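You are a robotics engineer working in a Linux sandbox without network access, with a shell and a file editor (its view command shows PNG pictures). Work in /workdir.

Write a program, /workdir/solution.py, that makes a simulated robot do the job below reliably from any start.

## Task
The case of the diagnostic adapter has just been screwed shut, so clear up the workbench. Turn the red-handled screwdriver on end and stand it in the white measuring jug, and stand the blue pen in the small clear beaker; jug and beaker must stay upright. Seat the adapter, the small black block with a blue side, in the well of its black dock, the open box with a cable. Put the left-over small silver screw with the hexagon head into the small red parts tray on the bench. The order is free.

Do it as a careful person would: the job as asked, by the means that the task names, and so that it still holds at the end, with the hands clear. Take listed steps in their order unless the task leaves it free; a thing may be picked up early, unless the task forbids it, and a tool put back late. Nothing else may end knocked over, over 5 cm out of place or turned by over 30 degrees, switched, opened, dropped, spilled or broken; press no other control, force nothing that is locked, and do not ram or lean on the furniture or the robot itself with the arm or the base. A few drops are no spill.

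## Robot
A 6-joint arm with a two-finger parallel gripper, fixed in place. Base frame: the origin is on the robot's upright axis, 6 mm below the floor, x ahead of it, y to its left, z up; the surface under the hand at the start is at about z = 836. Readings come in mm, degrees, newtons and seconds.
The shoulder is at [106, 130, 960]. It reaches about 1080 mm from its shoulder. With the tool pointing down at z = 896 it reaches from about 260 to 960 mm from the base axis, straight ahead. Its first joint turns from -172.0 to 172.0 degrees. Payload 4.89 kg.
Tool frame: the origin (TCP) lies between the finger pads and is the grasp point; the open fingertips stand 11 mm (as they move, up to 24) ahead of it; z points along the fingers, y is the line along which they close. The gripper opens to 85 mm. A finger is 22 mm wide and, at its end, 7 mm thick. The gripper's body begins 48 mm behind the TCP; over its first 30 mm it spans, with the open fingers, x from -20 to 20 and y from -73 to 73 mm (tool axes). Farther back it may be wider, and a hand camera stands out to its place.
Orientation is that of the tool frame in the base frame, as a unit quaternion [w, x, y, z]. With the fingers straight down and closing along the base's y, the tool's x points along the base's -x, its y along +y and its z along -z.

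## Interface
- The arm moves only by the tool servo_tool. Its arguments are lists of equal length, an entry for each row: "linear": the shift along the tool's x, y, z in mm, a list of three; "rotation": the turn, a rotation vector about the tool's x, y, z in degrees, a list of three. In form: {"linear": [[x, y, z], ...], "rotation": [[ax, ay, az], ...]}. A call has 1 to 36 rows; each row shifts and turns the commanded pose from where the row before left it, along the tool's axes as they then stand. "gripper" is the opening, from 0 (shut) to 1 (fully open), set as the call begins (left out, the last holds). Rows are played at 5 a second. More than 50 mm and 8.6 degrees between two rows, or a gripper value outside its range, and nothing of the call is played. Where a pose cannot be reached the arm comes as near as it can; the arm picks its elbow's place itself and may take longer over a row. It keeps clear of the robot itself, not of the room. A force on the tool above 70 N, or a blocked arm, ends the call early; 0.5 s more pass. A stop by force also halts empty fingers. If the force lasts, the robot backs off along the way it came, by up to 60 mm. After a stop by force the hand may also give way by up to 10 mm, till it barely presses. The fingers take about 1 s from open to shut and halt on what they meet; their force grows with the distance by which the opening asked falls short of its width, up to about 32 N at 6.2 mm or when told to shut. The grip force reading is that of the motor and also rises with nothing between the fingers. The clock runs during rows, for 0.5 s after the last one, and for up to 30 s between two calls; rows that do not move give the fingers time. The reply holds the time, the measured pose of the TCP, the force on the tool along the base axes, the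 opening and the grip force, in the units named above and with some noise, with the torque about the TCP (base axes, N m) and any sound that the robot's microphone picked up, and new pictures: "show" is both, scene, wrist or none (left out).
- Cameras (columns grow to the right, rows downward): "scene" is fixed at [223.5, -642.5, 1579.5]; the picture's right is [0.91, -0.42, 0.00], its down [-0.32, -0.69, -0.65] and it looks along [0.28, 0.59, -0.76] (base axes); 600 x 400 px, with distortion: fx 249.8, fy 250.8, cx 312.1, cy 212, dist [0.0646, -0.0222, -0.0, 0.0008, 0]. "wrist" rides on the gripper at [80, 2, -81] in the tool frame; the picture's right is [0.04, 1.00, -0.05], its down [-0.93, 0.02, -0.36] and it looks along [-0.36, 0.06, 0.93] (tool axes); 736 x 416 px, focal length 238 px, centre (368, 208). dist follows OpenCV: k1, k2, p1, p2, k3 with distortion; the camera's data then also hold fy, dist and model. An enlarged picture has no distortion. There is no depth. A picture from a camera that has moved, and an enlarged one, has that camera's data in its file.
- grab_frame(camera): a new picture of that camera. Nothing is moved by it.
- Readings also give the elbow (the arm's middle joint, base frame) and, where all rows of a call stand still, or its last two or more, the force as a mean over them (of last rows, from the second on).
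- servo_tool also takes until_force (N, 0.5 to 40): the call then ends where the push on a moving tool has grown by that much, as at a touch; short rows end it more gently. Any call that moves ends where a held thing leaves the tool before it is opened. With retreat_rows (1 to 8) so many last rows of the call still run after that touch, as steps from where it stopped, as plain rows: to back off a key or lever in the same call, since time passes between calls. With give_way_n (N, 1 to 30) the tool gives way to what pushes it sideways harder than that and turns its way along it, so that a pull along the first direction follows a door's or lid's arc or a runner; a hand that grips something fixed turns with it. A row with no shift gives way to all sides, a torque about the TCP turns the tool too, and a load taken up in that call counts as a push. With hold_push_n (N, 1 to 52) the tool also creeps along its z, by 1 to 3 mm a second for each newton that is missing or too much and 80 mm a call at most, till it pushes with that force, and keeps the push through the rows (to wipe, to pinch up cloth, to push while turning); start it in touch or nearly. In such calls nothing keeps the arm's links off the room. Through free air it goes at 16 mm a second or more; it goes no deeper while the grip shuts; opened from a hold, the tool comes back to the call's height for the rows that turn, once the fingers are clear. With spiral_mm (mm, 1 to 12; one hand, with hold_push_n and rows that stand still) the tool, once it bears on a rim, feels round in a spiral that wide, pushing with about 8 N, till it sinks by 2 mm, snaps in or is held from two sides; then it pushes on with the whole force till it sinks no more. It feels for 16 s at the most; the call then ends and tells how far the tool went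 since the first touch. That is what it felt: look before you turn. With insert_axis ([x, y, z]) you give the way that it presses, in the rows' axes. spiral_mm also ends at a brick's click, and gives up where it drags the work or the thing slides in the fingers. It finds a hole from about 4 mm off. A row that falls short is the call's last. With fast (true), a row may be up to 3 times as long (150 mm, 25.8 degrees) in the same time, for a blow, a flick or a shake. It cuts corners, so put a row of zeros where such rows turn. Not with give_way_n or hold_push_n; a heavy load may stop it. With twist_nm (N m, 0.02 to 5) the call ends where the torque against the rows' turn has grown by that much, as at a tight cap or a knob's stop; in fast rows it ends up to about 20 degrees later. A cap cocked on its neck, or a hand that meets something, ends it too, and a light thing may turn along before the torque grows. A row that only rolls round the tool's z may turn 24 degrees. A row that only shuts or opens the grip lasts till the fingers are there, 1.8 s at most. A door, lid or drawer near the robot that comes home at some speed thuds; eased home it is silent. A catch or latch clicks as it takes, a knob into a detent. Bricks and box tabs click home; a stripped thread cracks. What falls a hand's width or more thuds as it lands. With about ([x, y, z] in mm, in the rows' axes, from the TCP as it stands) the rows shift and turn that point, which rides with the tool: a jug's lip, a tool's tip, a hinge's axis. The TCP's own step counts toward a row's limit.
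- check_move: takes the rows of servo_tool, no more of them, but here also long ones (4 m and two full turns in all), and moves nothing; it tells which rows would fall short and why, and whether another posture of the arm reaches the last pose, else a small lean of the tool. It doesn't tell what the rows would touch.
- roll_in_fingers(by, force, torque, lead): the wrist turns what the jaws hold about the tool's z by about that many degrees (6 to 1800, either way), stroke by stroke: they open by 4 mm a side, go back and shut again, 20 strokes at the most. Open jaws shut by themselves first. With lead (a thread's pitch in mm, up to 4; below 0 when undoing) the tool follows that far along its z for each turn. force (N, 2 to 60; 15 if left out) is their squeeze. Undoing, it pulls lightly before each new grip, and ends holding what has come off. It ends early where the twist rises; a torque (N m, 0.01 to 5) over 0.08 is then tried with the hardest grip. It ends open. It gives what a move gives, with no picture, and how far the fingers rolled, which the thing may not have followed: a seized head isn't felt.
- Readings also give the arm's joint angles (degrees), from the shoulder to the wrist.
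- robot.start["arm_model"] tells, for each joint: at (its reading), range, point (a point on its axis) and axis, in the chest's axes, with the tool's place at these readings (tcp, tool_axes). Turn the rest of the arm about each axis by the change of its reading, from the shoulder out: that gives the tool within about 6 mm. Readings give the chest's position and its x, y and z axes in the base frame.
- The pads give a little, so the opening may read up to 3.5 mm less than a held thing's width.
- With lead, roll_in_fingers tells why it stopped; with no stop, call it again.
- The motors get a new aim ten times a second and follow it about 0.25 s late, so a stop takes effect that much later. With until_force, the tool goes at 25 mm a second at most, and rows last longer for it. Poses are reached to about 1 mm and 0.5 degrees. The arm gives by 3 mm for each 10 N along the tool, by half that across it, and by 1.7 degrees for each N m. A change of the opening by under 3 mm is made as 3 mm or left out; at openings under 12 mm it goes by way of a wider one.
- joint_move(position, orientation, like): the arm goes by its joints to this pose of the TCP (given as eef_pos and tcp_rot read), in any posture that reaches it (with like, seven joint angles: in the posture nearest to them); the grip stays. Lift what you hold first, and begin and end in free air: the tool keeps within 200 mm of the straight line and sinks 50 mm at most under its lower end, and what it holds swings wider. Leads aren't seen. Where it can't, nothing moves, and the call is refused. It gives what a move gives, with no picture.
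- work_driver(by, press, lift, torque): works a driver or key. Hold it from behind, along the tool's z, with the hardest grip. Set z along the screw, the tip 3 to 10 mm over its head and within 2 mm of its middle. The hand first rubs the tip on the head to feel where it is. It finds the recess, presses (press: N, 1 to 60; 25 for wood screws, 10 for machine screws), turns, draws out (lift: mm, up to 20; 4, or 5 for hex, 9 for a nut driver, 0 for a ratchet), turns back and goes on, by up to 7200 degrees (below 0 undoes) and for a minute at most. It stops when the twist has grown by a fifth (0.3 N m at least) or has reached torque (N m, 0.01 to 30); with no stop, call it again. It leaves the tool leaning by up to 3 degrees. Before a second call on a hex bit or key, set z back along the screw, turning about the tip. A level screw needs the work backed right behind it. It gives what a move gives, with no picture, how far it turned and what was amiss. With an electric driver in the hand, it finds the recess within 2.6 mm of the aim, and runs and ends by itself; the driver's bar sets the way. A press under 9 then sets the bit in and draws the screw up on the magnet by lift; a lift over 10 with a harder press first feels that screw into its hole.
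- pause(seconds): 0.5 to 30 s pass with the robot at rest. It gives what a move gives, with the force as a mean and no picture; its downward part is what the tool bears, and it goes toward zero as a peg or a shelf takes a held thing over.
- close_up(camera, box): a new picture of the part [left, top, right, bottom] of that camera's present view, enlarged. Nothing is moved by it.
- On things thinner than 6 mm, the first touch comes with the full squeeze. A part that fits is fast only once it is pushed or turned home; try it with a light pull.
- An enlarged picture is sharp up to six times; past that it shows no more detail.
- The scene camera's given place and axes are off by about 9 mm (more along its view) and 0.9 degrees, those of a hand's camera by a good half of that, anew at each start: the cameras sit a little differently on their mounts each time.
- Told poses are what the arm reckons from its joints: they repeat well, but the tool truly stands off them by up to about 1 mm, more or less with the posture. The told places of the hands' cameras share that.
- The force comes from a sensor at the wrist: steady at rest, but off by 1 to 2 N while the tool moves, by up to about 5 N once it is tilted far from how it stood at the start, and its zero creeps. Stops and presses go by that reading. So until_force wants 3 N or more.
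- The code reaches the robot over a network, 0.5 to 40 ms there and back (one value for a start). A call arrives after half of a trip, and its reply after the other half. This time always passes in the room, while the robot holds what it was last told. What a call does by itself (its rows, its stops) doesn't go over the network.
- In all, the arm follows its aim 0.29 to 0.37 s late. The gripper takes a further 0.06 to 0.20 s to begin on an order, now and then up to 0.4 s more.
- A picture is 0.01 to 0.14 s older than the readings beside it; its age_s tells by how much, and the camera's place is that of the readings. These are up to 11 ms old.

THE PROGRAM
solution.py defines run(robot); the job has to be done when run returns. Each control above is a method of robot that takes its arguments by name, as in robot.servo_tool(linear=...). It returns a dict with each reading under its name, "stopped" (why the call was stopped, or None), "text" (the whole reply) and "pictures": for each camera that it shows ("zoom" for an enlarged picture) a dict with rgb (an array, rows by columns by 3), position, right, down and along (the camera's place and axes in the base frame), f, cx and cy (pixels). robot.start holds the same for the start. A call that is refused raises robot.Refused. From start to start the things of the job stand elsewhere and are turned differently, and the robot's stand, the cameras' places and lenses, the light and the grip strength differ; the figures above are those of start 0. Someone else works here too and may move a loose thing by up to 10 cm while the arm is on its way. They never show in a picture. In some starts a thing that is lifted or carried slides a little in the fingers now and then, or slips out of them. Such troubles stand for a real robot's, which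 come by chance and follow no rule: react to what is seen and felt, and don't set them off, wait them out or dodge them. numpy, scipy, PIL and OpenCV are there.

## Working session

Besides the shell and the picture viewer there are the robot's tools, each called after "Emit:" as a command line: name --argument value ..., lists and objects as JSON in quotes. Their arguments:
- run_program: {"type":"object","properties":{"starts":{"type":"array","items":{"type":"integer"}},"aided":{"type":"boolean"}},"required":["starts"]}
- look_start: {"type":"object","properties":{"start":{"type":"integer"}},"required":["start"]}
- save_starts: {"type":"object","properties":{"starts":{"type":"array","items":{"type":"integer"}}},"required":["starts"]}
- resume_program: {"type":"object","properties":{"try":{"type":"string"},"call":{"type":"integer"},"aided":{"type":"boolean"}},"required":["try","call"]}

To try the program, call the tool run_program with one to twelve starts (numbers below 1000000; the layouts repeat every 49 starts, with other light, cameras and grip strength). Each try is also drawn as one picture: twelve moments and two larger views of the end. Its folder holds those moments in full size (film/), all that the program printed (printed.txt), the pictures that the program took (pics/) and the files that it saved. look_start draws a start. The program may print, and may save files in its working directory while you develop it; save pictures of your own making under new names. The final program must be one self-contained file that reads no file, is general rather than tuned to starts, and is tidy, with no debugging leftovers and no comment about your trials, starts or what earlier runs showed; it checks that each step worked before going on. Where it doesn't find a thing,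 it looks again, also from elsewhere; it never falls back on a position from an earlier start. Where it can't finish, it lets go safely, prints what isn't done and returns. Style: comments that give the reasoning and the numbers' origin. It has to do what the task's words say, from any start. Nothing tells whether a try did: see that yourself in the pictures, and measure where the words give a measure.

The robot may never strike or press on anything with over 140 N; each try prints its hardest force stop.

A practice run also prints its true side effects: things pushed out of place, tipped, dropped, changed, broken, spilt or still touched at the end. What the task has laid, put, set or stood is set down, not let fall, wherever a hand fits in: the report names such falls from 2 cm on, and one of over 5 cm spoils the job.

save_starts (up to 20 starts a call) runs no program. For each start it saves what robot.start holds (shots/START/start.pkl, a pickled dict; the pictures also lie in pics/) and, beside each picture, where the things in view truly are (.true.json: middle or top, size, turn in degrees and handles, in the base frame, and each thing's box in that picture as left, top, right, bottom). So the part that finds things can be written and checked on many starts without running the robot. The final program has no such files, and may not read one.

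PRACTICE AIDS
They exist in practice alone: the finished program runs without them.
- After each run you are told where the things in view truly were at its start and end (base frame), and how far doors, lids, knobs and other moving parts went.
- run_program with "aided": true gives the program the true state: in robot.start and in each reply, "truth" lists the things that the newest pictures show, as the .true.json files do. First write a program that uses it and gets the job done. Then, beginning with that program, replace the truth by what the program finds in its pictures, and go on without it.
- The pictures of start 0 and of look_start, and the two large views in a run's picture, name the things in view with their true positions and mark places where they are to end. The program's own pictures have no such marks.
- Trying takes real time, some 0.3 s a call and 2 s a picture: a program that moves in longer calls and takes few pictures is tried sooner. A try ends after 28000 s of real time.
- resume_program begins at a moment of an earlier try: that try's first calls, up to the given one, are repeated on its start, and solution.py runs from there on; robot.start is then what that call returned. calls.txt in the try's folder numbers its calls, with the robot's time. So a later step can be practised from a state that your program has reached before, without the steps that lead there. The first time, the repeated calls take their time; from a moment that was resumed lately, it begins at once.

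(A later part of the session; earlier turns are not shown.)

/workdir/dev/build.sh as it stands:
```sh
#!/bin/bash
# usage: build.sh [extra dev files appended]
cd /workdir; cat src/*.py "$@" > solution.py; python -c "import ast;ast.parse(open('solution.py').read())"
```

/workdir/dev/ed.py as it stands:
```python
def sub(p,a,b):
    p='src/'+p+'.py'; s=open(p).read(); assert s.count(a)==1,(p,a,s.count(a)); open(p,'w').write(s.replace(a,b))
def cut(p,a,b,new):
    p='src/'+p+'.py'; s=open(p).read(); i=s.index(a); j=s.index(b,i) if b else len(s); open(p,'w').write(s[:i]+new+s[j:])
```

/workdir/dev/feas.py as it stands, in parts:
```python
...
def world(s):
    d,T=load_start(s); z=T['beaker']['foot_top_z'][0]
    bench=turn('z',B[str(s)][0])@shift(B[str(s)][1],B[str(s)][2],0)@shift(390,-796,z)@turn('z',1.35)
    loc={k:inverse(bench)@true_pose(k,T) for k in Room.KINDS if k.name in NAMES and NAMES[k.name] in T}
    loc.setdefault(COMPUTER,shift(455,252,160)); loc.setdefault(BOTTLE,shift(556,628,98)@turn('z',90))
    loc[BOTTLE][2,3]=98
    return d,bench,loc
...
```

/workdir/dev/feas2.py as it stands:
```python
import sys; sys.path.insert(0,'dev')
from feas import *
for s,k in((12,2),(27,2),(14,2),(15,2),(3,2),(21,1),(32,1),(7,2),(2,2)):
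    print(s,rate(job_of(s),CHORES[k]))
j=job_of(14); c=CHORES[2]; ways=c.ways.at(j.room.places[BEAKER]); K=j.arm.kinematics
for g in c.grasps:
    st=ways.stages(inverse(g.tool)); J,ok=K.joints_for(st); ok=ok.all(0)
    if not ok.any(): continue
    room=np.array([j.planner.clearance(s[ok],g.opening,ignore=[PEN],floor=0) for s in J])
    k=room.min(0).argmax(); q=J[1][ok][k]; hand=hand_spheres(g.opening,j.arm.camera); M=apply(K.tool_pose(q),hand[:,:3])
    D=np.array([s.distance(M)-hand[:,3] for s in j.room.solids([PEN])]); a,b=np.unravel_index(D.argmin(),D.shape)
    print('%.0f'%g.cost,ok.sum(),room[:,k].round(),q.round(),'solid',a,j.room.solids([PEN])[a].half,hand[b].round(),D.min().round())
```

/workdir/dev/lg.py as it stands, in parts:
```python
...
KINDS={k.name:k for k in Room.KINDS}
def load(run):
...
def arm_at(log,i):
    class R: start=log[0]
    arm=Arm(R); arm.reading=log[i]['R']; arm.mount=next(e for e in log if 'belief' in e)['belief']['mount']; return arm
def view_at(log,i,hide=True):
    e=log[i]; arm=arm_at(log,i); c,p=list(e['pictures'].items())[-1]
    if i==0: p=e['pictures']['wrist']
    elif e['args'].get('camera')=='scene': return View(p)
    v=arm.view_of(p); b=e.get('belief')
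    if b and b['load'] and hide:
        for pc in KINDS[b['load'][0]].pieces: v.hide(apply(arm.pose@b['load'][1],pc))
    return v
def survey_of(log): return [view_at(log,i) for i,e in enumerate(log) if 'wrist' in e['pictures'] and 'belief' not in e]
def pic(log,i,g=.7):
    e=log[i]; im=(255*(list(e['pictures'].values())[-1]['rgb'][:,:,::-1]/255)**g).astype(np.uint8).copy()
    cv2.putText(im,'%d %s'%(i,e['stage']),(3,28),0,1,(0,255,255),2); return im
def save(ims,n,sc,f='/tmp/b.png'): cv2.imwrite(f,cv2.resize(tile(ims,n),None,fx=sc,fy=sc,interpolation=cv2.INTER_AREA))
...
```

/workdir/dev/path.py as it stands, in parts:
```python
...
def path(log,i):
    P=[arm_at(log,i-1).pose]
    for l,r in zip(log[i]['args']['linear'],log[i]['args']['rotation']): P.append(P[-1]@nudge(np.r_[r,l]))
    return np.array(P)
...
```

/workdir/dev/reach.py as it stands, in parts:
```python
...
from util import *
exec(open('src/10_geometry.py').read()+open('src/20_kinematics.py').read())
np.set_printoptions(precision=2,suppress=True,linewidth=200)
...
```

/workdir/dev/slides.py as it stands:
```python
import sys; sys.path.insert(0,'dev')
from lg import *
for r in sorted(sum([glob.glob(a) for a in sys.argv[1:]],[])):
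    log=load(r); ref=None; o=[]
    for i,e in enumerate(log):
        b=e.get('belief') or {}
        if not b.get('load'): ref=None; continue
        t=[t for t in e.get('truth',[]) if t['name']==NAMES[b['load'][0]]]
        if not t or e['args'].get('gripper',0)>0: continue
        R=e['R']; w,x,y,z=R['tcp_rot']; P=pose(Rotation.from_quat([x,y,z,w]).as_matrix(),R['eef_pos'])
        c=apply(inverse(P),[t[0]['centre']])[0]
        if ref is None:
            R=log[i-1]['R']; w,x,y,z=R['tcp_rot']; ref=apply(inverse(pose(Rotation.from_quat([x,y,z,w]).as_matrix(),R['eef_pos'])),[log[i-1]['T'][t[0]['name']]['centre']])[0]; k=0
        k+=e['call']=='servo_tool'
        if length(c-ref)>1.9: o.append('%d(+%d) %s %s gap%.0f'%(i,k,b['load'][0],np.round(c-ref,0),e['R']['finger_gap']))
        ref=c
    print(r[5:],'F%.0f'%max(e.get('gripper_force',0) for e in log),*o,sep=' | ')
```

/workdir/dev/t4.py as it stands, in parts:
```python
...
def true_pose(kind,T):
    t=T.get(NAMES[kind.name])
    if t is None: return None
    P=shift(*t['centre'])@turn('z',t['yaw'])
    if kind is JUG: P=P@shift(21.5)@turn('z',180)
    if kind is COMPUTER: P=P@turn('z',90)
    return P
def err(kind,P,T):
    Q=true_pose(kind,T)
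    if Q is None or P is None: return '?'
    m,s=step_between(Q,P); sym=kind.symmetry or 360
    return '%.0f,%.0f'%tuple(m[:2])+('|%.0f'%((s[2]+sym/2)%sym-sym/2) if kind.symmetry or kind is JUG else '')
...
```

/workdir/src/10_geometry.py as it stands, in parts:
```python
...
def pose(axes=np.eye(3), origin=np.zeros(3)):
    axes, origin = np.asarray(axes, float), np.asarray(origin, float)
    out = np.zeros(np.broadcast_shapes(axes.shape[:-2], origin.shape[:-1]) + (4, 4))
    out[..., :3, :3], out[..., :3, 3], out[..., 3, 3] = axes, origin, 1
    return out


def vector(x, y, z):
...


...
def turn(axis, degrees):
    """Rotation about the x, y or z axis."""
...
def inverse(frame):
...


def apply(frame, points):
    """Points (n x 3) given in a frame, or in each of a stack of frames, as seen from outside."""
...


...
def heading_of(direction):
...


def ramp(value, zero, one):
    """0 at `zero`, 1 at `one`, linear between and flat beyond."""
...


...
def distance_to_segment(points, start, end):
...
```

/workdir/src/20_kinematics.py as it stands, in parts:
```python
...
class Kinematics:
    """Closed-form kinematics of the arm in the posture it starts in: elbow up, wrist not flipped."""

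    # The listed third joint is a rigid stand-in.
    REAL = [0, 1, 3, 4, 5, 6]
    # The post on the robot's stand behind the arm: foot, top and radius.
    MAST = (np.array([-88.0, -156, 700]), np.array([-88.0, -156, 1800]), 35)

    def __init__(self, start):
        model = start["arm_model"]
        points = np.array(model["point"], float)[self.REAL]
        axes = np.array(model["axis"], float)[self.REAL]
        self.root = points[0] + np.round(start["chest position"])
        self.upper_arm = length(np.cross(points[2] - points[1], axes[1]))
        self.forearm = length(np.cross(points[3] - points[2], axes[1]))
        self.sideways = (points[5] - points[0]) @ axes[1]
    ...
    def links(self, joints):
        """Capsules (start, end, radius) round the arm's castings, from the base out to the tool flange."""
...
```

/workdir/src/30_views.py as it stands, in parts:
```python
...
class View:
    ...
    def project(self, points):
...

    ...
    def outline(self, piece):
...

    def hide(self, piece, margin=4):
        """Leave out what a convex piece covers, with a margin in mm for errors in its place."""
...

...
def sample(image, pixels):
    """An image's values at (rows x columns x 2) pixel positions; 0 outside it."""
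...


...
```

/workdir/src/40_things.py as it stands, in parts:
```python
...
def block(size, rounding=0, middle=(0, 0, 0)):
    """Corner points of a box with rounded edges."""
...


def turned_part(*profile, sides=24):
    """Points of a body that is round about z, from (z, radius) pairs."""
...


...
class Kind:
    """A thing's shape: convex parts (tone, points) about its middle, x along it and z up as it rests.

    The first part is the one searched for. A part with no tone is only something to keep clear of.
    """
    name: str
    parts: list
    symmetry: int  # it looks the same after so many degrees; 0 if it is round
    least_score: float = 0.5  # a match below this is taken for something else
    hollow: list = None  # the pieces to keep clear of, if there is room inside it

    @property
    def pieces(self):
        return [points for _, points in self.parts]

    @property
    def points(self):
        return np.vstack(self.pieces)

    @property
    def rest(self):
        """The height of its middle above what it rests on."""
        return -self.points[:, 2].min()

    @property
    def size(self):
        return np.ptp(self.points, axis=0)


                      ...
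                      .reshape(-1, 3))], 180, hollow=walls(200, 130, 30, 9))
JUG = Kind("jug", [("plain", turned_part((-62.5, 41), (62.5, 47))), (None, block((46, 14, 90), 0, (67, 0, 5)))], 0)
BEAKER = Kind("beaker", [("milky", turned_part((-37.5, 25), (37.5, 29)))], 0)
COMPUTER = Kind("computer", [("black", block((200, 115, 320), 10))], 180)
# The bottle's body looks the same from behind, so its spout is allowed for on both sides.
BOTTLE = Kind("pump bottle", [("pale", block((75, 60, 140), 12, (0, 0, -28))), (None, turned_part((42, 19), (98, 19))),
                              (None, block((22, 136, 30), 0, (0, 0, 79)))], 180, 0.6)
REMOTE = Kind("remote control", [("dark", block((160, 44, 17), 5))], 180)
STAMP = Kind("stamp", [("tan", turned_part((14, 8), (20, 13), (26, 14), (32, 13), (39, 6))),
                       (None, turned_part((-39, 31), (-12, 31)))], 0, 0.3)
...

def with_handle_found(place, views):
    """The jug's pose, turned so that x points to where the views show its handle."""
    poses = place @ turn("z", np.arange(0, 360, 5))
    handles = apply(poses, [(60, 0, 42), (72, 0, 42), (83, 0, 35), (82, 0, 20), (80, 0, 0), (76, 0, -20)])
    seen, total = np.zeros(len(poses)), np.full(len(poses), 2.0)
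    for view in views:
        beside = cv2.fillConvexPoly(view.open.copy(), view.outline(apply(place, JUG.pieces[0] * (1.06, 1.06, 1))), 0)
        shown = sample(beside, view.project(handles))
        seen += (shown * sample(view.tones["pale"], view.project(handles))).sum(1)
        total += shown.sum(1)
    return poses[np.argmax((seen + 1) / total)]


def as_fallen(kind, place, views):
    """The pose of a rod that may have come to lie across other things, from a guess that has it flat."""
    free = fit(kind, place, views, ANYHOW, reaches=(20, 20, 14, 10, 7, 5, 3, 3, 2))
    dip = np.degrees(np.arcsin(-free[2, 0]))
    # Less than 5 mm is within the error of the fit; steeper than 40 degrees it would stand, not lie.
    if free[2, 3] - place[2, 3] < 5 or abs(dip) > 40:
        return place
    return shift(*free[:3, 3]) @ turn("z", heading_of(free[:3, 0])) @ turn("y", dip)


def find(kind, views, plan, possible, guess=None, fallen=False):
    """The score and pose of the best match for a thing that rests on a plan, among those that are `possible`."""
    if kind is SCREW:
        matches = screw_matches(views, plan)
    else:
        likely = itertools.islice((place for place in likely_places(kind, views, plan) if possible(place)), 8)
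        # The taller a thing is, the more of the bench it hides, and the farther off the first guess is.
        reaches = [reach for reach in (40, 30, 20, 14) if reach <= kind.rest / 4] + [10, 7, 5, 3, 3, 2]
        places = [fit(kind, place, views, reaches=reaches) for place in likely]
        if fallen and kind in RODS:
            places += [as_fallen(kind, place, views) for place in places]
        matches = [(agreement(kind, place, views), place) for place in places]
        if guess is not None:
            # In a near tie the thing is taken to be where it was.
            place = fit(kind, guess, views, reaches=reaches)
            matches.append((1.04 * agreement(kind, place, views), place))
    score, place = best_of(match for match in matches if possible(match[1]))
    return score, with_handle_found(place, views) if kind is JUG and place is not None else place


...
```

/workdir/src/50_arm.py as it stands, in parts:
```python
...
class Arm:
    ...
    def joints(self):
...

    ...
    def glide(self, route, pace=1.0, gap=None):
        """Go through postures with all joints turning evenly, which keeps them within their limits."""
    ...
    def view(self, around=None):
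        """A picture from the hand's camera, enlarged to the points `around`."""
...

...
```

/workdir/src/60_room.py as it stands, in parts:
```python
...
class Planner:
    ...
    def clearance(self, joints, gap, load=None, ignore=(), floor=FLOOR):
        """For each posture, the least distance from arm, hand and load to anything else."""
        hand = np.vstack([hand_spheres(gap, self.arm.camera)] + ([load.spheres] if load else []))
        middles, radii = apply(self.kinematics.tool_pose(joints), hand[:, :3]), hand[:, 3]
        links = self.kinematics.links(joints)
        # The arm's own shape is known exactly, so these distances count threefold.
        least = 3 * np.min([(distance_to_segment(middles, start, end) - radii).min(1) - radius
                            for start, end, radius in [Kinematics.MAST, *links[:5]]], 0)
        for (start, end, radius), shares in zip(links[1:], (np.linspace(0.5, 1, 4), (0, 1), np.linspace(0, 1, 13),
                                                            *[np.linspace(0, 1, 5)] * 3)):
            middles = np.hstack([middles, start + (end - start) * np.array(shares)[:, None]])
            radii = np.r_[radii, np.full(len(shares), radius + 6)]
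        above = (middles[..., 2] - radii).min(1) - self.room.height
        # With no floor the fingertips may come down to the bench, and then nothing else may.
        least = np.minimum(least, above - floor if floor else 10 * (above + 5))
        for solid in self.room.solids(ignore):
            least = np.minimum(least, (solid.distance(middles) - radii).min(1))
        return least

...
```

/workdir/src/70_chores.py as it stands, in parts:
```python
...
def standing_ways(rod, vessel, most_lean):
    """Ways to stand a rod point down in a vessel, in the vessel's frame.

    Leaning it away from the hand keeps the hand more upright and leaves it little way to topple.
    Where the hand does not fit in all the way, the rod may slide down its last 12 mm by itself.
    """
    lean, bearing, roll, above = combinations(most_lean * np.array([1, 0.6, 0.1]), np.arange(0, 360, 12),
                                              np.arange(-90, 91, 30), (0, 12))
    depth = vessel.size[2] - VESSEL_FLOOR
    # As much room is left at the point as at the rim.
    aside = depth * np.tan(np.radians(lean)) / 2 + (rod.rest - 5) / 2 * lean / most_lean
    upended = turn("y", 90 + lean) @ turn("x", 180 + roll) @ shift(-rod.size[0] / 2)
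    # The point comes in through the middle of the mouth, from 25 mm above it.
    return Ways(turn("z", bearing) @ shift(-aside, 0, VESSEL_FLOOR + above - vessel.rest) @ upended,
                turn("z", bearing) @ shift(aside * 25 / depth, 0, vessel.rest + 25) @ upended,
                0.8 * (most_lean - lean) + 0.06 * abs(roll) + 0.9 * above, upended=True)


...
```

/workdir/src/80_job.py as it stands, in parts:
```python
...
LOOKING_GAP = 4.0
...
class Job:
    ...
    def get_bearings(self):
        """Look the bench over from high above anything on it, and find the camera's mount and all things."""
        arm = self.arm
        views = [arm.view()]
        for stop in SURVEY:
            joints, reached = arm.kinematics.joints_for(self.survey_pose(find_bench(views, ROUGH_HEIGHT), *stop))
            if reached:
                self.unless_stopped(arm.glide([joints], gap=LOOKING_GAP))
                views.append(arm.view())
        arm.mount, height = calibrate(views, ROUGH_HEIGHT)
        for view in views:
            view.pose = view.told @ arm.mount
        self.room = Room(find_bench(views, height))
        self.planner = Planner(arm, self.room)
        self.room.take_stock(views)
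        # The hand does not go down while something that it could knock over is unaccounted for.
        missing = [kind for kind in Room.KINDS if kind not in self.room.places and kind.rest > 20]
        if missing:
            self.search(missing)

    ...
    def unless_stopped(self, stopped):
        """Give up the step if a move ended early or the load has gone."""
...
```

```bash
cd /workdir && python - <<'E'
import sys; sys.path.insert(0,'dev')
from ed import *
sub('20_kinematics','''    # The post on the robot's stand behind the arm: foot, top and radius.
    MAST = (np.array([-88.0, -156, 700]), np.array([-88.0, -156, 1800]), 35)
''','''    # Capsules round the post on the robot's stand and its head, as wide as the controller keeps off them.
    POST = [(vector(-88, -156, foot), vector(-88, -156, 1800), radius) for foot, radius in ((700, 58), (1560, 137))]
''')
cut('60_room','''        # The arm's own shape is known exactly''','''        above = (middles''','''
        def off(capsules):
            # The robot's own shape is known exactly, so these distances count threefold.
            return 3 * np.min([(distance_to_segment(middles, start, end) - radii).min(1) - radius
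                               for start, end, radius in capsules], 0)

        least = off(links[:5])
        for (start, end, radius), shares in zip(links[1:], (np.linspace(0.5, 1, 4), (0, 1), np.linspace(0, 1, 13),
                                                            *[np.linspace(0, 1, 5)] * 3)):
            middles = np.hstack([middles, start + (end - start) * np.array(shares)[:, None]])
            radii = np.r_[radii, np.full(len(shares), radius + 6)]
        least = np.minimum(least, off(Kinematics.POST))
''')
sub('80_job','''            if reached:
                self.unless_stopped(arm.glide([joints], gap=LOOKING_GAP))
                views.append(arm.view())
''','''            # So high up, the post's head lets the arm swing no farther to the right.
            joints[0] = max(joints[0], -90)
            if reached and not arm.glide([joints], gap=LOOKING_GAP):
                views.append(arm.view())
''')
E
dev/build.sh dev/trace.py; python dev/feas.py | awk -F'|' '{print}' | grep -E 'NO|put  [0-9]|put -|pick  [0-4]|pick -'
```

```text
0 | beaker | [570. 476.] | w46 t16 pick 80 put  8 | w13 t 0 pick 43 put 38 | w9 t20 pick 24 put 18 | w24 t34 pick 57 put 18
1 | beaker | [498. 360.] | w46 t40 pick 77 put  8 | w13 t 0 pick 51 put 38 | w9 t20 pick 49 put 16 | w24 t34 pick 91 put 18
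2 | beaker | [709. 391.] | w46 t16 pick 12 put  8 | w13 t 0 pick 51 put 38 | w9 t20 pick 22 put 12 | w24 t34 pick 34 put 18
3 | beaker | [581. 415.] | w80 t40 pick 81 put  7 | w13 t 0 pick 61 put 38 | w9 t20 pick  2 put 18 | w24 t34 pick 33 put 18
4 | beaker | [551. 455.] | w46 t 0 pick 74 put  7 | w13 t 0 pick 51 put 38 | w9 t20 pick 37 put 18 | w24 t34 pick 72 put 18
5 | beaker | [545. 494.] | w46 t16 pick 57 put  8 | w13 t 0 pick 51 put 38 | w9 t20 pick 59 put 18 | w24 t34 pick 68 put 18
6 | beaker | [632. 369.] | w46 t32 pick 70 put  8 | w13 t 0 pick 18 put 38 | w9 t20 pick 49 put 18 | w24 t34 pick 53 put 18
7 | beaker | [618. 295.] | w46 t 0 pick 68 put  7 | w13 t 0 pick 51 put 38 | w9 t20 pick 68 put 11 | w24 t34 pick 53 put 18
8 | beaker | [596. 447.] | w80 t 8 pick106 put  6 | w13 t 0 pick 36 put 38 | w9 t20 pick 59 put 18 | w24 t34 pick 27 put 18
9 | beaker | [598. 551.] | w46 t32 pick 92 put  8 | w13 t 0 pick 51 put 38 | w9 t20 pick 24 put 13 | w24 t34 pick 29 put 18
10 | beaker | [559. 402.] | w46 t 0 pick 64 put  7 | w13 t 8 pick 14 put 33 | w9 t20 pick 44 put 18 | w24 t34 pick 50 put 18
11 | beaker | [575. 456.] | w46 t24 pick 73 put  8 | w13 t 0 pick 51 put 38 | w9 t20 pick 65 put 18 | w24 t34 pick 41 put 18
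12 | beaker | [534. 527.] | w80 t48 pick 38 put  7 | w13 t 0 pick 51 put 38 | w9 t20 pick 37 put 18 | w24 t34 pick 39 put 18
13 | beaker | [561. 406.] | w80 t16 pick 96 put  7 | w13 t 0 pick 51 put 38 | w9 t20 pick 26 put 18 | w24 t34 pick 50 put 18
14 | beaker | [658. 589.] | w46 t 0 pick 50 put  7 | w13 t 8 pick 35 put 38 | w9 t40 pick 28 put 13 | w24 t34 pick 59 put 18
15 | beaker | [676. 598.] | w46 t24 pick 74 put  8 | w13 t 0 pick 43 put 38 | NOWAY | w24 t34 pick 56 put 18
16 | beaker | [645. 478.] | w46 t16 pick 83 put  8 | w13 t 0 pick 28 put 38 | w9 t20 pick 21 put 18 | w24 t34 pick 38 put 18
17 | beaker | [552. 426.] | w46 t 8 pick 41 put  7 | w13 t 0 pick 43 put 38 | w9 t20 pick 17 put 18 | w24 t34 pick 28 put 18
18 | beaker | [575. 416.] | w46 t 0 pick 69 put  7 | w13 t 0 pick 61 put 28 | w9 t20 pick 69 put 18 | w24 t34 pick 18 put 18
19 | beaker | [580. 440.] | w46 t40 pick 10 put  8 | w13 t 0 pick 42 put 38 | w9 t20 pick 69 put 18 | w24 t34 pick 36 put 18
20 | beaker | [631. 498.] | w46 t 8 pick 60 put  7 | w13 t 0 pick 51 put 38 | w9 t20 pick 41 put 17 | w24 t34 pick 35 put 18
21 | beaker | [552. 356.] | w46 t24 pick 69 put  8 | w35 t16 pick 27 put 19 | w9 t20 pick 18 put 16 | w24 t34 pick 81 put 18
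22 | beaker | [694. 456.] | w46 t 8 pick 29 put  7 | w13 t 0 pick 46 put 38 | w9 t20 pick 69 put 13 | w24 t34 pick 58 put 18
23 | beaker | [632. 312.] | w46 t 0 pick140 put  7 | w13 t 0 pick 20 put 38 | w9 t20 pick 42 put 16 | w24 t34 pick 65 put 18
24 | beaker | [626. 471.] | w46 t24 pick 43 put  8 | w13 t24 pick 16 put 26 | w9 t20 pick 59 put 18 | w24 t34 pick 69 put 18
25 | beaker | [634. 408.] | w46 t 0 pick 99 put  7 | w13 t 0 pick 51 put 38 | w9 t20 pick 59 put 18 | w24 t34 pick 64 put 18
26 | beaker | [544. 525.] | w46 t24 pick 92 put  8 | w13 t 0 pick 61 put 38 | w9 t20 pick 69 put 18 | w24 t34 pick 73 put 18
27 | beaker | [627. 327.] | w46 t 0 pick 51 put  7 | w13 t 0 pick 32 put 38 | w9 t20 pick 13 put 18 | w24 t34 pick 63 put 18
28 | beaker | [538. 398.] | w46 t 8 pick131 put  7 | w13 t 0 pick 19 put 26 | w9 t20 pick 69 put 18 | w24 t34 pick 23 put 18
29 | beaker | [678. 361.] | w80 t32 pick 24 put  7 | w13 t 0 pick 51 put 38 | w9 t20 pick 54 put 13 | w24 t34 pick 46 put 18
30 | beaker | [589. 527.] | w46 t40 pick 19 put  8 | w13 t 0 pick 51 put 38 | w9 t20 pick 69 put 16 | w24 t34 pick 63 put 18
31 | beaker | [557. 377.] | w46 t 0 pick 48 put  7 | w13 t 0 pick 61 put 38 | w9 t20 pick 69 put 18 | w24 t34 pick 57 put 18
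32 | beaker | [654. 413.] | w80 t32 pick 42 put  7 | w13 t 8 pick  9 put 38 | w9 t20 pick 35 put 18 | w24 t34 pick 91 put 18
33 | beaker | [630. 519.] | w46 t16 pick 80 put  8 | w13 t 0 pick 14 put 38 | w9 t30 pick 64 put 20 | w24 t34 pick 24 put 18
34 | beaker | [607. 442.] | w46 t16 pick 65 put  8 | w13 t 0 pick 35 put 38 | w9 t20 pick 43 put 18 | w24 t34 pick 80 put 18
35 | beaker | [648. 417.] | w46 t 8 pick 43 put  7 | w13 t 0 pick 42 put 38 | w9 t20 pick 69 put 18 | w24 t34 pick 18 put 18
36 | beaker | [579. 422.] | w46 t32 pick 72 put  8 | w13 t 0 pick 61 put 38 | w9 t20 pick 66 put 18 | w24 t34 pick 67 put 18
37 | beaker | [656. 487.] | w46 t 8 pick 42 put  7 | w13 t 0 pick 49 put 38 | w9 t20 pick 44 put 18 | w24 t34 pick 70 put 18
38 | beaker | [537. 437.] | w80 t24 pick 79 put  7 | w13 t 0 pick 37 put 38 | w9 t20 pick 42 put 18 | w24 t34 pick 54 put 18
39 | beaker | [512. 383.] | w46 t32 pick 42 put  8 | w13 t 0 pick 25 put 38 | w9 t20 pick 39 put 18 | w24 t34 pick 44 put 18
```

```bash
cd /workdir && python - <<'E'
import sys; sys.path.insert(0,'dev')
from ed import *
sub('40_things','''    hollow: list = None  # the pieces to keep clear of, if there is room inside it
''','''    hollow: list = None  # the pieces to keep clear of, if there is room inside it
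    spur: list = None  # points on a white handle or spout, which alone tells which way it is turned
''')
cut('40_things','''# The bottle's body looks the same from behind''','''REMOTE =''','''BOTTLE = Kind("pump bottle", [("pale", block((75, 60, 140), 12, (0, 0, -28))), (None, turned_part((42, 19), (98, 19))),
                              (None, block((22, 68, 30), 0, (0, -34, 79)))], 180, 0.6,
              spur=[(0, y, 87) for y in (-25, -35, -45, -52)])
''')
sub('40_things','''(None, block((46, 14, 90), 0, (67, 0, 5)))], 0)''','''(None, block((46, 14, 90), 0, (67, 0, 5)))], 0,
           spur=[(60, 0, 42), (72, 0, 42), (83, 0, 35), (82, 0, 20), (80, 0, 0), (76, 0, -20)])''')
cut('40_things','def with_handle_found','def as_fallen','''def with_spur_found(kind, place, views):
    """A thing's pose, turned so that its handle or spout is where the views show something white."""
    headings = np.arange(0, 360, 5)
    poses = place @ turn("z", headings[(headings + 5) % (kind.symmetry or 5) <= 10])
    spurs, body = apply(poses, kind.spur), apply(place, kind.pieces[0] * (1.06, 1.06, 1))
    seen, total = np.zeros(len(poses)), np.full(len(poses), 2.0)
    for view in views:
        shown = sample(cv2.fillConvexPoly(view.open.copy(), view.outline(body), 0), view.project(spurs))
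        seen += (shown * sample(view.tones["plain"] * ramp(view.lightness, -0.35, 1.2), view.project(spurs))).sum(1)
        total += shown.sum(1)
    return poses[np.argmax((seen + 0.8) / total)]


''')
sub('40_things','''with_handle_found(place, views) if kind is JUG and place''','''with_spur_found(kind, place, views) if kind.spur and place''')
E
dev/build.sh dev/trace.py; cat > dev/spur.py <<'E'
import sys; sys.path.insert(0,'dev')
from lg import *
for r in sorted(glob.glob('runs/00[789]_*')+glob.glob('runs/01[0123]*')+glob.glob('runs/01[6-9]*')):
    try: log=load(r)
    except Exception as e: continue
    b=[e for e in log if 'belief' in e]
    if not b or 'pump bottle' not in b[0]['belief']['places']: continue
    T=b[0]['T']; b=b[0]['belief']; vs=survey_of(log)
    for v in vs: v.hide(apply(b['places']['computer'],COMPUTER.pieces[0]),8)
    P=with_spur_found(BOTTLE,b['places']['pump bottle'],vs); J=with_spur_found(JUG,b['places']['jug'],vs)
    print(r[5:],'%.0f'%heading_of((inverse(b['bench'])@P)[:3,0]),err(JUG,J,T),end=' ; ')
E
python dev/spur.py; python dev/feas2.py
```

```text
008_start0 -92 1,3|-2 ; 008_start1 -91 1,-3|9 ; 009_start3 -89 1,5|-3 ; 009_start4 -87 4,3|-5 ; 009_start5 -131 1,2|-2 ; 009_start6 -90 -1,4|-93 ; 009_start7 -88 -1,3|-4 ; 010_start10 -92 -1,-1|1 ; 010_start11 -90 -1,-1|6 ; 010_start14 -81 5,0|3 ; 010_start2 -91 -1,-4|9 ; 010_start8 -87 -2,2|-1 ; 010_start9 -86 -0,2|-3 ; 011_start107 -90 -2,2|-68 ; 011_start58 -91 1,3|-4 ; 011_start9 -86 -1,2|-3 ; 012_start9 -86 -1,2|-7 ; 013_start12 -91 -1,2|-7 ; 013_start14 -81 5,1|2 ; 013_start15 -83 0,-3|3 ; 013_start21 -130 5,-0|-0 ; 013_start3 -90 -3,2|-3 ; 12 w9 t20 pick 37 put 18
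27 w9 t20 pick 13 put 18
14 w9 t40 pick 28 put 13
15 NOWAY
3 w9 t20 pick  2 put 18
21 w35 t16 pick 27 put 19
32 w13 t 8 pick  9 put 38
7 w9 t20 pick 68 put 11
2 w9 t20 pick 22 put 12
0 500 [ 7. -8. 13.] [-52.  51.  77. 188.  70.   8.] solid 24 [11. 34. 15.] [  7.  57. -74.  17.] -8.0
20 402 [ -8.  -7. -10.] [-54.  52.  74. 179.  58. 166.] solid 23 [19. 19. 28.] [ -7. -57. -74.  17.] -7.0
12 344 [ -4. -34. -10.] [-52.  61.  72. 212.  64.  -5.] solid 22 [37.5 30.  70. ] [  7.  57. -74.  17.] -33.0
32 160 [-11. -37. -18.] [ -33.   72.   48.  194.  141. -168.] solid 22 [37.5 30.  70. ] [  0.  14. -92.  33.] -37.0
6 392 [  4. -14.  -6.] [-51.  57.  77. 209.  74.  14.] solid 23 [19. 19. 28.] [  7.  57. -74.  17.] -14.0
26 220 [ 19. -14.  -6.] [ -51.   57.   77.  209.   74. -166.] solid 23 [19. 19. 28.] [ -7. -57. -74.  17.] -14.0
4 515 [ 1. -4.  9.] [-52.  48.  74. 170.  69.   4.] solid 24 [11. 34. 15.] [  7.  57. -74.  17.] -4.0
24 431 [14. -6. -4.] [ -30.   70.   26.  107.  149. -101.] solid 23 [19. 19. 28.] [  7.  57. -74.  17.] -5.0
8 489 [ 8.  2. 21.] [-52.  52.  52. 128.  66. -23.] solid 24 [11. 34. 15.] [  7.  57. -74.  17.] 2.0
28 419 [23. -1.  7.] [-53.  50.  57. 133.  61. 135.] solid 24 [11. 34. 15.] [  7. -36. -29.  12.] -1.0
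5 496 [ 3. -3. 17.] [-52.  50.  76. 186.  70.   8.] solid 24 [11. 34. 15.] [  7.  57. -74.  17.] -3.0
25 398 [-11. -11.   2.] [-55.  52.  78. 196.  56. 168.] solid 23 [19. 19. 28.] [  7. -57. -74.  17.] -11.0
17 344 [  4. -14. -14.] [-51.  61.  72. 215.  71.   7.] solid 24 [11. 34. 15.] [ -7.  57. -74.  17.] -14.0
37 160 [-12. -25. -19.] [ -34.   71.   47.  192.  140. -168.] solid 22 [37.5 30.  70. ] [   0.    0. -125.   42.] -25.0
11 392 [14. -8. -1.] [-51.  57.  76. 208.  74.  13.] solid 23 [19. 19. 28.] [  7.  57. -74.  17.] -8.0
31 220 [15. -8. -1.] [ -51.   57.   76.  208.   74. -167.] solid 23 [19. 19. 28.] [ -7. -57. -74.  17.] -8.0
9 510 [16.  0. 16.] [-51.  48.  64. 151.  71.  -7.] solid 24 [11. 34. 15.] [  7.  57. -74.  17.] 0.0
29 426 [17. -3. 11.] [-52.  51.  54. 133.  60. 137.] solid 24 [11. 34. 15.] [ -7. -36. -29.  12.] -3.0
13 485 [13. 13. 42.] [-49.  49.  56. 137.  79.   2.] solid 24 [11. 34. 15.] [  7.  57. -74.  17.] 13.0
33 415 [23. 12. 30.] [ -50.   45.   69.  155.   77. -169.] solid 24 [11. 34. 15.] [ -7. -57. -74.  17.] 12.0
```

```bash
cd /workdir && sed -i 's/^j=job_of(14)/j=job_of(15)/; s/^for s,k in((12,2).*/for s,k in((14,2),(15,2),(9,2)):/' dev/feas2.py && python dev/feas2.py | tail -12; python - <<'E'
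import sys; sys.path.insert(0,'dev')
from lg import *
for r in('runs/009_start6','runs/011_start107'):
    log=load(r); b=[e for e in log if 'belief' in e]; print(err(JUG,b[1]['belief']['places']['jug'],b[1]['T']),err(JUG,b[-1]['belief']['places']['jug'],b[-1]['T']))
ims=[]
for r in('runs/013_start15','runs/013_start14'):
  log=load(r)
  for i,e in enumerate(log):
    if e['pictures'] and e['stage'] in('locate beaker','is_done pen'):
        v=view_at(log,i); im=pic(log,i); P=with_spur_found(BOTTLE,e['belief']['places']['pump bottle'],survey_of(log))
        for pc in BOTTLE.pieces: cv2.polylines(im,[v.outline(apply(P,pc))],True,(0,0,255),1)
        ims.append(im); print(i,err(BOTTLE,P,e['T']))
save(ims,3,.6)
E
```

```text
8 384 [ 7. -2. 37.] [-55.  58.  43. 132.  76.  -4.] solid 24 [11. 34. 15.] [  7.  57. -74.  17.] -2.0
28 312 [14. -2.  9.] [-58.  61.  37. 121.  59. 129.] solid 24 [11. 34. 15.] [  7. -57. -74.  17.] -2.0
5 436 [-6. -4. -2.] [-59.  58.  63. 178.  64.   4.] solid 24 [11. 34. 15.] [  7.  57. -74.  17.] -4.0
25 332 [ 4. -7. 21.] [ -58.   59.   69.  197.   69. -166.] solid 24 [11. 34. 15.] [ -7. -57. -74.  17.] -7.0
17 295 [ -3. -13. -17.] [-58.  69.  57. 207.  64.   6.] solid 24 [11. 34. 15.] [ -7.  57. -74.  17.] -13.0
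37 126 [ -2. -24. -23.] [-59.  70.  55. 205.  50. 164.] solid 22 [37.5 30.  70. ] [ -7. -57. -74.  17.] -24.0
11 362 [ 3. -7. -4.] [-58.  64.  63. 201.  67.  11.] solid 24 [11. 34. 15.] [ -7.  57. -74.  17.] -7.0
31 200 [ 3. -7. -4.] [ -58.   64.   63.  201.   67. -169.] solid 24 [11. 34. 15.] [  7. -57. -74.  17.] -7.0
9 421 [ 1. -1. 38.] [-55.  56.  51. 149.  76.  -1.] solid 24 [11. 34. 15.] [  7.  57. -74.  17.] -1.0
29 345 [ 5.  1. 37.] [ -53.   55.   53.  151.   85. -171.] solid 24 [11. 34. 15.] [ -7. -57. -74.  17.] 1.0
13 368 [19. 10. 23.] [-57.  54.  54. 148.  73.   6.] solid 24 [11. 34. 15.] [  7.  57. -74.  17.] 10.0
33 300 [28.  6. 40.] [ -54.   53.   57.  152.   82. -162.] solid 23 [19. 19. 28.] [ -46.    0. -103.   22.] 6.0
-1,4|-3 -1,4|-2
-2,2|-68 -2,2|-68
66 -0,-1|-1
89 -0,-1|-1
91 -0,-1|-1
76 0,-2|3
99 0,-2|3
101 0,-2|3
```

View /tmp/b.png

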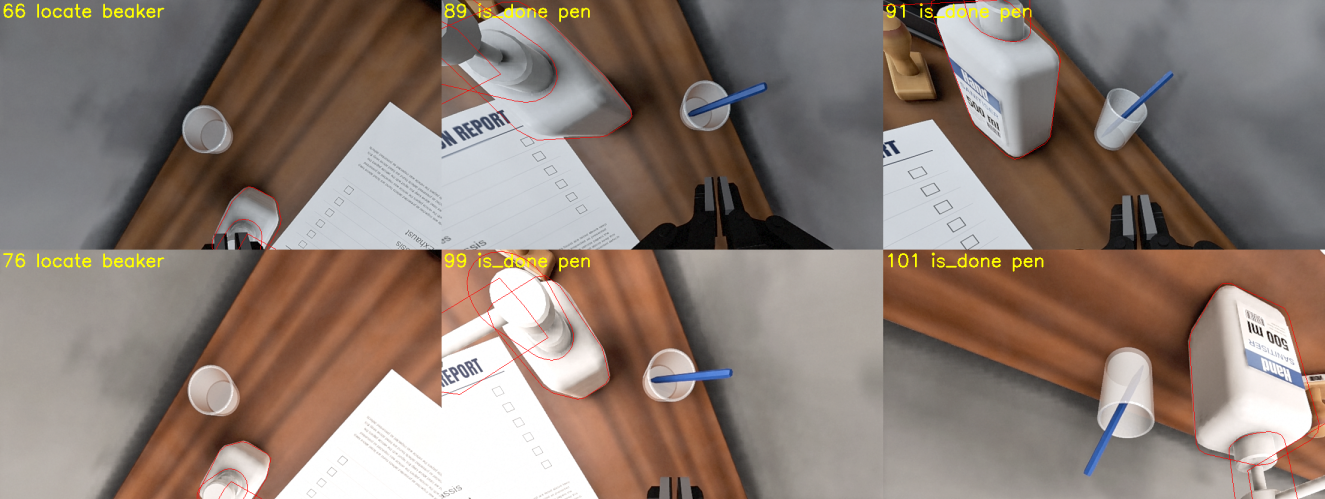

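```bash
cd /workdir && sed -i "s/shift(556,628,98)@turn('z',90)/shift(556,628,98)@turn('z',-90)/" dev/feas.py && python dev/feas2.py | head -3; python - <<'E'
import sys; sys.path.insert(0,'dev')
from lg import *
ims=[]
for r in('runs/009_start6','runs/011_start107'):
    log=load(r); b=[e for e in log if 'belief' in e]; P=true_pose(JUG,b[0]['T']); Q=with_spur_found(JUG,b[1]['belief']['places']['jug'],survey_of(log))
    for v in survey_of(log):
        c=v.project(P[:3,3]).astype(int)
        if (c<0).any() or (c>v.size).any(): continue
        im=cv2.resize(v.rgb[:,:,::-1],None,fx=2,fy=2)
        for M,col in((P,(0,255,0)),(Q,(0,0,255))):
            for p in v.project(apply(M,JUG.spur)): cv2.circle(im,tuple((p*2+.5).astype(int)),1,col,-1)
        im=cv2.copyMakeBorder(im,100,100,100,100,0); ims.append(im[2*c[1]:2*c[1]+200,2*c[0]:2*c[0]+200])
save(ims,6,1)
E
```

```text
14 w9 t40 pick 16 put 18
15 w9 t20 pick 59 put  1
9 w9 t20 pick 24 put 13
```

View /tmp/b.png

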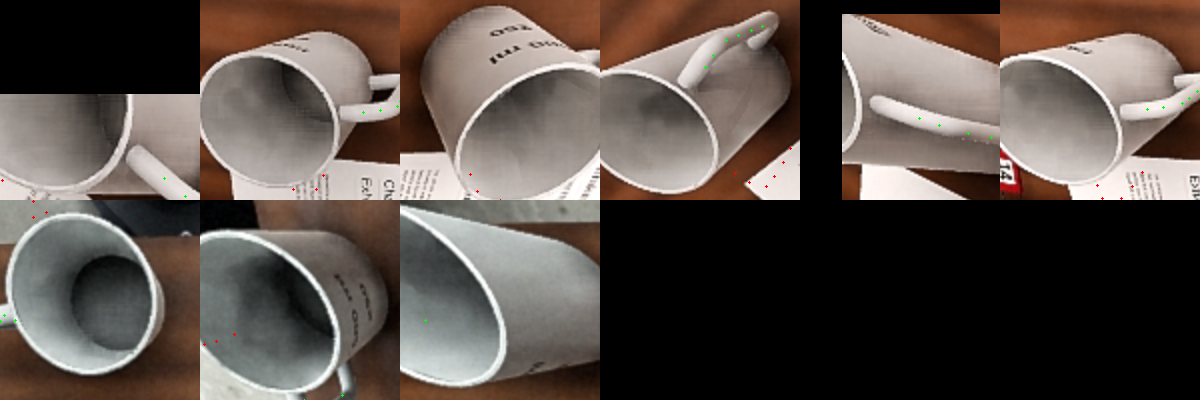

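```bash
cd /workdir && python - <<'E'
import sys; sys.path.insert(0,'dev')
from ed import *
cut('40_things','def with_spur_found','def as_fallen','''def with_spur_found(kind, place, views):
    """A thing's pose, turned so that its handle or spout is where the views show something white and narrow."""
    headings = np.arange(0, 360, 5)
    poses = place @ turn("z", headings)
    spurs, body = apply(poses, kind.spur), apply(place, kind.pieces[0] * (1.06, 1.06, 1))
    white, total = np.full(len(poses), 0.8), np.full(len(poses), 2.0)
    for view in views:
        shown = sample(cv2.fillConvexPoly(view.open.copy(), view.outline(body), 0), view.project(spurs))
        white += (shown * sample(view.tones["plain"] * ramp(view.lightness, -0.35, 1.2), view.project(spurs))).sum(1)
        total += shown.sum(1)
    scores = white / total - 0.4 * (np.roll(white / total, 4) + np.roll(white / total, -4))
    return poses[np.argmax(np.where((headings + 5) % (kind.symmetry or 5) <= 10, scores, -np.inf))]


''')
sub('70_chores','np.arange(-90, 91, 30), (0, 12))','np.arange(-90, 91, 30), (0, 15))')
sub('70_chores','its last 12 mm','its last 15 mm')
E
dev/build.sh dev/trace.py; python dev/spur.py; python dev/feas2.py | head -3; grep -hE 'TAKE|seen|slid|INHAND' runs/013_start{12,14,15,21,3}/trace.txt | grep -A6 'TAKE SCREWDRIVER'
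```

```text
008_start0 -92 1,3|-2 ; 008_start1 -91 1,-3|4 ; 009_start3 -89 1,5|-3 ; 009_start4 -87 4,3|-5 ; 009_start5 -131 1,2|-2 ; 009_start6 -90 -1,4|-3 ; 009_start7 -93 -1,3|-4 ; 010_start10 -92 -1,-1|1 ; 010_start11 -90 -1,-1|6 ; 010_start14 -81 5,0|3 ; 010_start2 -91 -1,-4|9 ; 010_start8 -87 -2,2|-1 ; 010_start9 -86 -0,2|-3 ; 011_start107 -90 -2,2|-3 ; 011_start58 -91 1,3|-4 ; 011_start9 -86 -1,2|-3 ; 012_start9 -86 -1,2|-7 ; 013_start12 -91 -1,2|-7 ; 013_start14 -81 5,1|2 ; 013_start15 -83 0,-3|3 ; 013_start21 -130 5,-0|-0 ; 013_start3 -90 -3,2|-3 ; 14 w9 t40 pick 16 put 18
15 w9 t20 pick 59 put  1
9 w9 t20 pick 24 put 13
143 259.7 TAKE SCREWDRIVER
151 271.5   seen [ 0.7 -0.6  0.3 -0.1  0.3 -0.1]
155 279.8   slid [ 0.3 -0.3 -3.2 -0.2  4.7  0.1] tip 11.5
156 281.8    INHAND off [ 0.3  0.   4.2 -4.1] gap 24.0
158 281.8   slid [ 1.4 -0.5 -4.4 -0.   4.  -0. ] tip 11.4
159 283.6    INHAND off [-1.5  0.8  8.3 -8.8] gap 24.0
161 283.6   slid [ 0.6  0.1 -1.5 -0.   0.8 -0. ] tip 2.9
--
105 208.3 TAKE SCREWDRIVER
113 219.6   seen [ 2.2 -0.2 -9.   0.1 10.  -0.1]
118 232.7   slid [ 0.2 -0.1 -0.2 -0.  -0.8 -0.1] tip 1.2
 21  41.4 TAKE ADAPTER
 45  81.0 TAKE SCREW
 68 119.0 TAKE PEN
 77 133.2   seen [ 1.3  0.3 -0.1 -0.2  0.4  0.5]
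--
 95 169.5 TAKE SCREWDRIVER
103 180.9   seen [ 1.5  0.2 -5.2  0.1  5.8 -0. ]
108 193.2   slid [ 0.6 -0.1 -1.8  0.   1.7 -0.1] tip 4.8
 21  42.2 TAKE ADAPTER
 30  55.8    INHAND off [  1.7  -1.1 -46.6  -0.1] gap 33.6
 36  65.9 TAKE ADAPTER
 45  80.1    INHAND off [ -2.1  -0.1 -45.8  -0.2] gap 25.7
--
125 215.7 TAKE SCREWDRIVER
132 227.1    INHAND off [ 0.5  0.4 -2.5 -0.2] gap None
133 227.1   seen [  1.4   0.  -11.8   0.1  13.1  -0.1]
138 238.4   slid [ 0.2 -0.  -1.1  0.1  0.4 -0.1] tip 1.8
 21  39.5 TAKE ADAPTER
 45  81.6 TAKE SCREW
 53  96.3    INHAND off [ 3.4 -1.2 -0.5 -0.1] gap 12.2
--
 96 172.1 TAKE SCREWDRIVER
104 184.0   seen [-0.7 -0.3 -8.2  0.1  8.6 -0.1]
109 195.9   slid [-0.7 -0.3  1.4  0.  -1.9 -0. ] tip 4.7
```

```bash
cd /workdir && cat > dev/inhand.py <<'E'
import sys; sys.path.insert(0,'dev')
from lg import *
def pairs(log,name):
    return [i for i,e in enumerate(log[:-1]) if e['call']=='close_up'==log[i+1]['call'] and (e.get('belief') or {}).get('load') and e['belief']['load'][0]==name]
if __name__=='__main__':
  ims=[]
  for r in sys.argv[2:]:
    log=load(r); k=KINDS[sys.argv[1]]; I=pairs(log,k.name); g=log[I[0]]['belief']['load'][1]
    for i in I[:2]:
        for n in(i,i+1):
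            v=view_at(log,n,False); im=pic(log,n); P=arm_at(log,n).pose@g
            cs,_=cv2.findContours((v.tones[k.parts[0][0]]>.5).astype(np.uint8),cv2.RETR_LIST,cv2.CHAIN_APPROX_NONE); cv2.drawContours(im,cs,-1,(255,255,0),2)
            for pc in k.pieces: cv2.polylines(im,[v.outline(apply(P,pc))],True,(0,255,0),2)
            ims.append(im)
  save(ims,4,.42)
E
python dev/inhand.py screwdriver runs/013_start12 runs/013_start21 runs/013_start14
```

```text
(no output)
```

View /tmp/b.png

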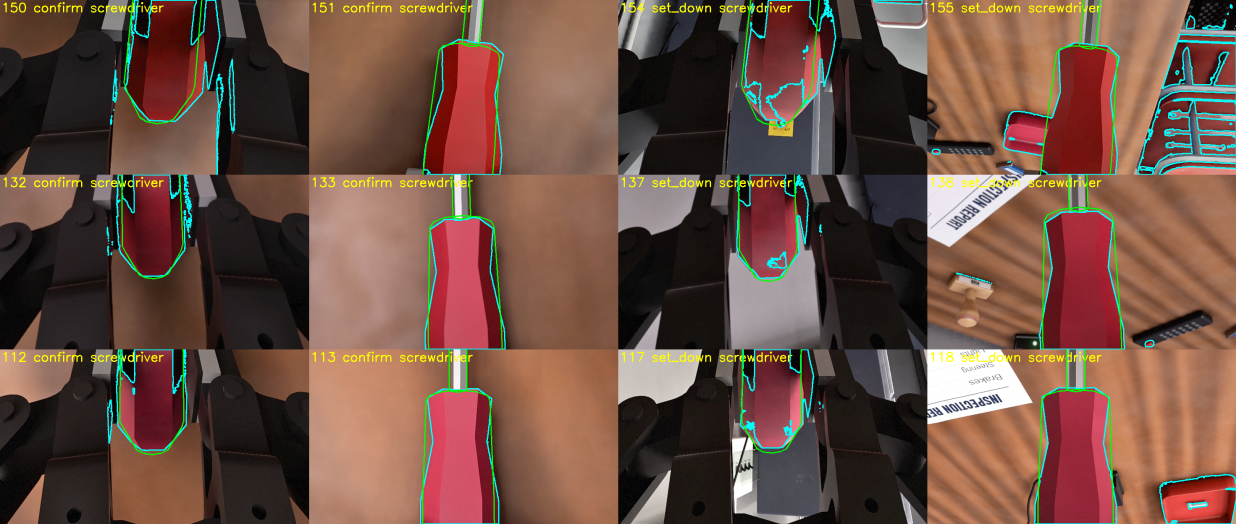

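```bash
cd /workdir && python dev/slides.py 'runs/00[89]*' 'runs/01[0-3]*' 2>&1 | cut -c1-330; grep -h INHAND runs/0{08,09,10,11,12,13}*/trace.txt | head -40
```

```text
008_start0 | F32
008_start1 | F38 | 54(+2) pen [-0.  1.  2.] gap9
009_start2 | F39 | 76(+2) pen [ 2. -1. -7.] gap9
009_start3 | F72 | 101(+2) screwdriver [ 2.  1. -1.] gap24
009_start4 | F45 | 95(+2) screwdriver [-78. -37.  91.] gap0
009_start5 | F40 | 89(+1) pen [-0. -0. 55.] gap0 | 91(+2) pen [316. -58.  27.] gap0 | 92(+3) pen [-112.  491. -160.] gap0 | 95(+4) pen [ 1. -1. -3.] gap0 | 96(+5) pen [-91.   0. -13.] gap0 | 97(+6) pen [-6.  0.  1.] gap0
009_start6 | F23 | 77(+2) pen [-63.  33.  67.] gap0 | 92(+1) pen [-18.   7.  49.] gap0 | 94(+2) pen [ 130.  447. -121.] gap0 | 95(+3) pen [ 439. -340. -491.] gap0 | 98(+4) pen [-4. -7. -6.] gap0 | 99(+5) pen [-86.   0. -34.] gap0 | 100(+6) pen [-3.  8.  3.] gap0 | 117(+2) screwdriver [ 2. -1. -0.] gap24
009_start7 | F85
010_start10 | F55
010_start11 | F20
010_start14 | F54
010_start2 | F39
010_start8 | F47 | 29(+2) adapter [ 1. -0.  7.] gap80 | 49(+1) screw [-1. -2. 47.] gap0
010_start9 | F85
011_start107 | F88
011_start58 | F83
011_start9 | F81
012_start9 | F80
013_start12 | F63
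013_start14 | F54
013_start15 | F63
013_start21 | F30 | 30(+1) adapter [19.  1. 42.] gap34 | 45(+1) adapter [15.  1. 41.] gap26
013_start27 | F0
013_start3 | F72 | 31(+2) adapter [-1. -1. -0.] gap80 | 54(+2) screw [-1. -2. -1.] gap12
 50  92.0    INHAND off [2.8 0.6 0.1 0.8] gap 12.5
 76 136.2    INHAND off [ 0.5  0.6  7.  -7.2] gap 8.8
 83 145.8    INHAND off [  7.4  -1.9  -2.3 -21.1] gap 22.9
105 188.0    INHAND off [ 7.6 -1.9  0.9 -6.1] gap 38.0
 86 146.2    INHAND off [  3.4   1.3  -9.1 -10.9] gap 23.4
108 193.5    INHAND off [ 7.1 -0.2  0.7 -6.2] gap 37.4
 80 147.1    INHAND off [  4.9   0.5  -4.7 -10. ] gap 22.8
 95 177.0    INHAND off [ -41.1   36.4 -112.9   -4.6] gap 0.0
 89 163.6    INHAND off [ -1.1   0.2 -55.2  -0.4] gap 0.0
 91 168.4    INHAND off [315.3  58.4 -82.  -51.8] gap 0.0
 92 172.7    INHAND off [ 203.  -432.3   77.5  -70.1] gap 0.0
 95 174.1    INHAND off [ 203.7 -431.2   80.8  -70. ] gap 0.0
 96 178.8    INHAND off [ 113.1 -431.6   94.   -70.1] gap 0.0
 97 180.7    INHAND off [ 107.2 -431.8   93.1  -69.6] gap 0.0
121 226.4    INHAND off [ 6.8  0.5 -0.6 -6. ] gap 38.1
 50  94.2    INHAND off [ 3.2 -0.6  0.5  0.7] gap 12.4
 77 142.7    INHAND off [-49.4 -32.3 -79.1 -10.2] gap 0.0
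 92 167.9    INHAND off [ -9.8  -6.5 -53.3  89.8] gap 0.0
 94 173.3    INHAND off [  92.5 -453.9   92.7   43.4] gap 0.0
 95 178.1    INHAND off [ 420.2 -113.4  664.4   20.2] gap 0.0
 98 179.5    INHAND off [ 414.9 -106.4  669.9   19.7] gap 0.0
 99 184.1    INHAND off [ 323.9 -106.6  685.2   19.7] gap 0.0
100 185.8    INHAND off [ 321.9 -114.7  682.2   20.2] gap 0.0
124 229.9    INHAND off [ 2.5  2.4 -5.3 -6. ] gap 38.4
 85 164.4    INHAND off [-0.2 -5.2 -0.2  0.5] gap 23.5
107 211.2    INHAND off [ 5.6  1.8 -2.1 -5.8] gap 37.7
 52  98.3    INHAND off [ 2.9 -0.3 -0.   0.3] gap 12.5
 75 151.0    INHAND off [ 2.4 -0.1 -1.5  5.9] gap 8.8
204 423.4    INHAND off [-3.1 -0.3  2.6  2.8] gap 8.8
 75 148.0    INHAND off [ 3.3  0.2 -1.7  5.1] gap 8.8
 29  59.0    INHAND off [-0.2 -1.1 -7.  -0.2] gap 80.0
 49  93.5    INHAND off [  1.8  -2.1 -46.3  -0.3] gap 0.0
110 211.9    INHAND off [ -4.4   0.3  15.  -14.1] gap 24.0
112 213.6    INHAND off [-3.3 -0.2  9.6 -8.1] gap 24.0
114 213.6    INHAND off [ -6.7   0.3  15.6 -16.2] gap None
139 283.5    INHAND off [ 2.6  0.4 -0.7  0.3] gap 24.1
141 285.2    INHAND off [-0.8 -1.8  5.  -3.1] gap 24.1
124 220.6    INHAND off [-1.5 -0.2 -2.7 -0.1] gap 46.4
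146 259.4    INHAND off [-1.4 -0.4 -3.6  0.5] gap 46.4
187 327.0    INHAND off [-1.7  0.2 -3.4 -0.1] gap 46.4
```

```bash
cd /workdir && python - <<'E'
import sys; sys.path.insert(0,'dev')
from inhand import *
ims=[]
for r in sorted(glob.glob('runs/01[123]*')):
    log=load(r); I=pairs(log,'screwdriver')
    if not I: continue
    g=log[I[0]]['belief']['load'][1]; i=I[0]; P=arm_at(log,i).pose@g
    x,y=np.meshgrid(np.arange(-110,30,.25),np.arange(-18,18,.25)); pts=apply(P,vector(x,y,0))
    a,b=[view_at(log,n,False) for n in(i,i+1)]
    im=np.where((x<-56)[...,None],sample(a.rgb,a.project(pts)),sample(b.rgb,b.project(pts)))[:,:,::-1]; im=(255*(im/255)**.6).astype(np.uint8).copy()
    for xx in range(-100,30,10): cv2.line(im,((xx+110)*4,0),((xx+110)*4,143),(0,255,0) if xx%50==0 else (128,128,128),1)
    for yy in(-12,12): cv2.line(im,(0,(yy+18)*4),(560,(yy+18)*4),(0,255,0),1)
    ims.append(im)
save(ims,2,1.1)
E
```

```text
(no output)
```

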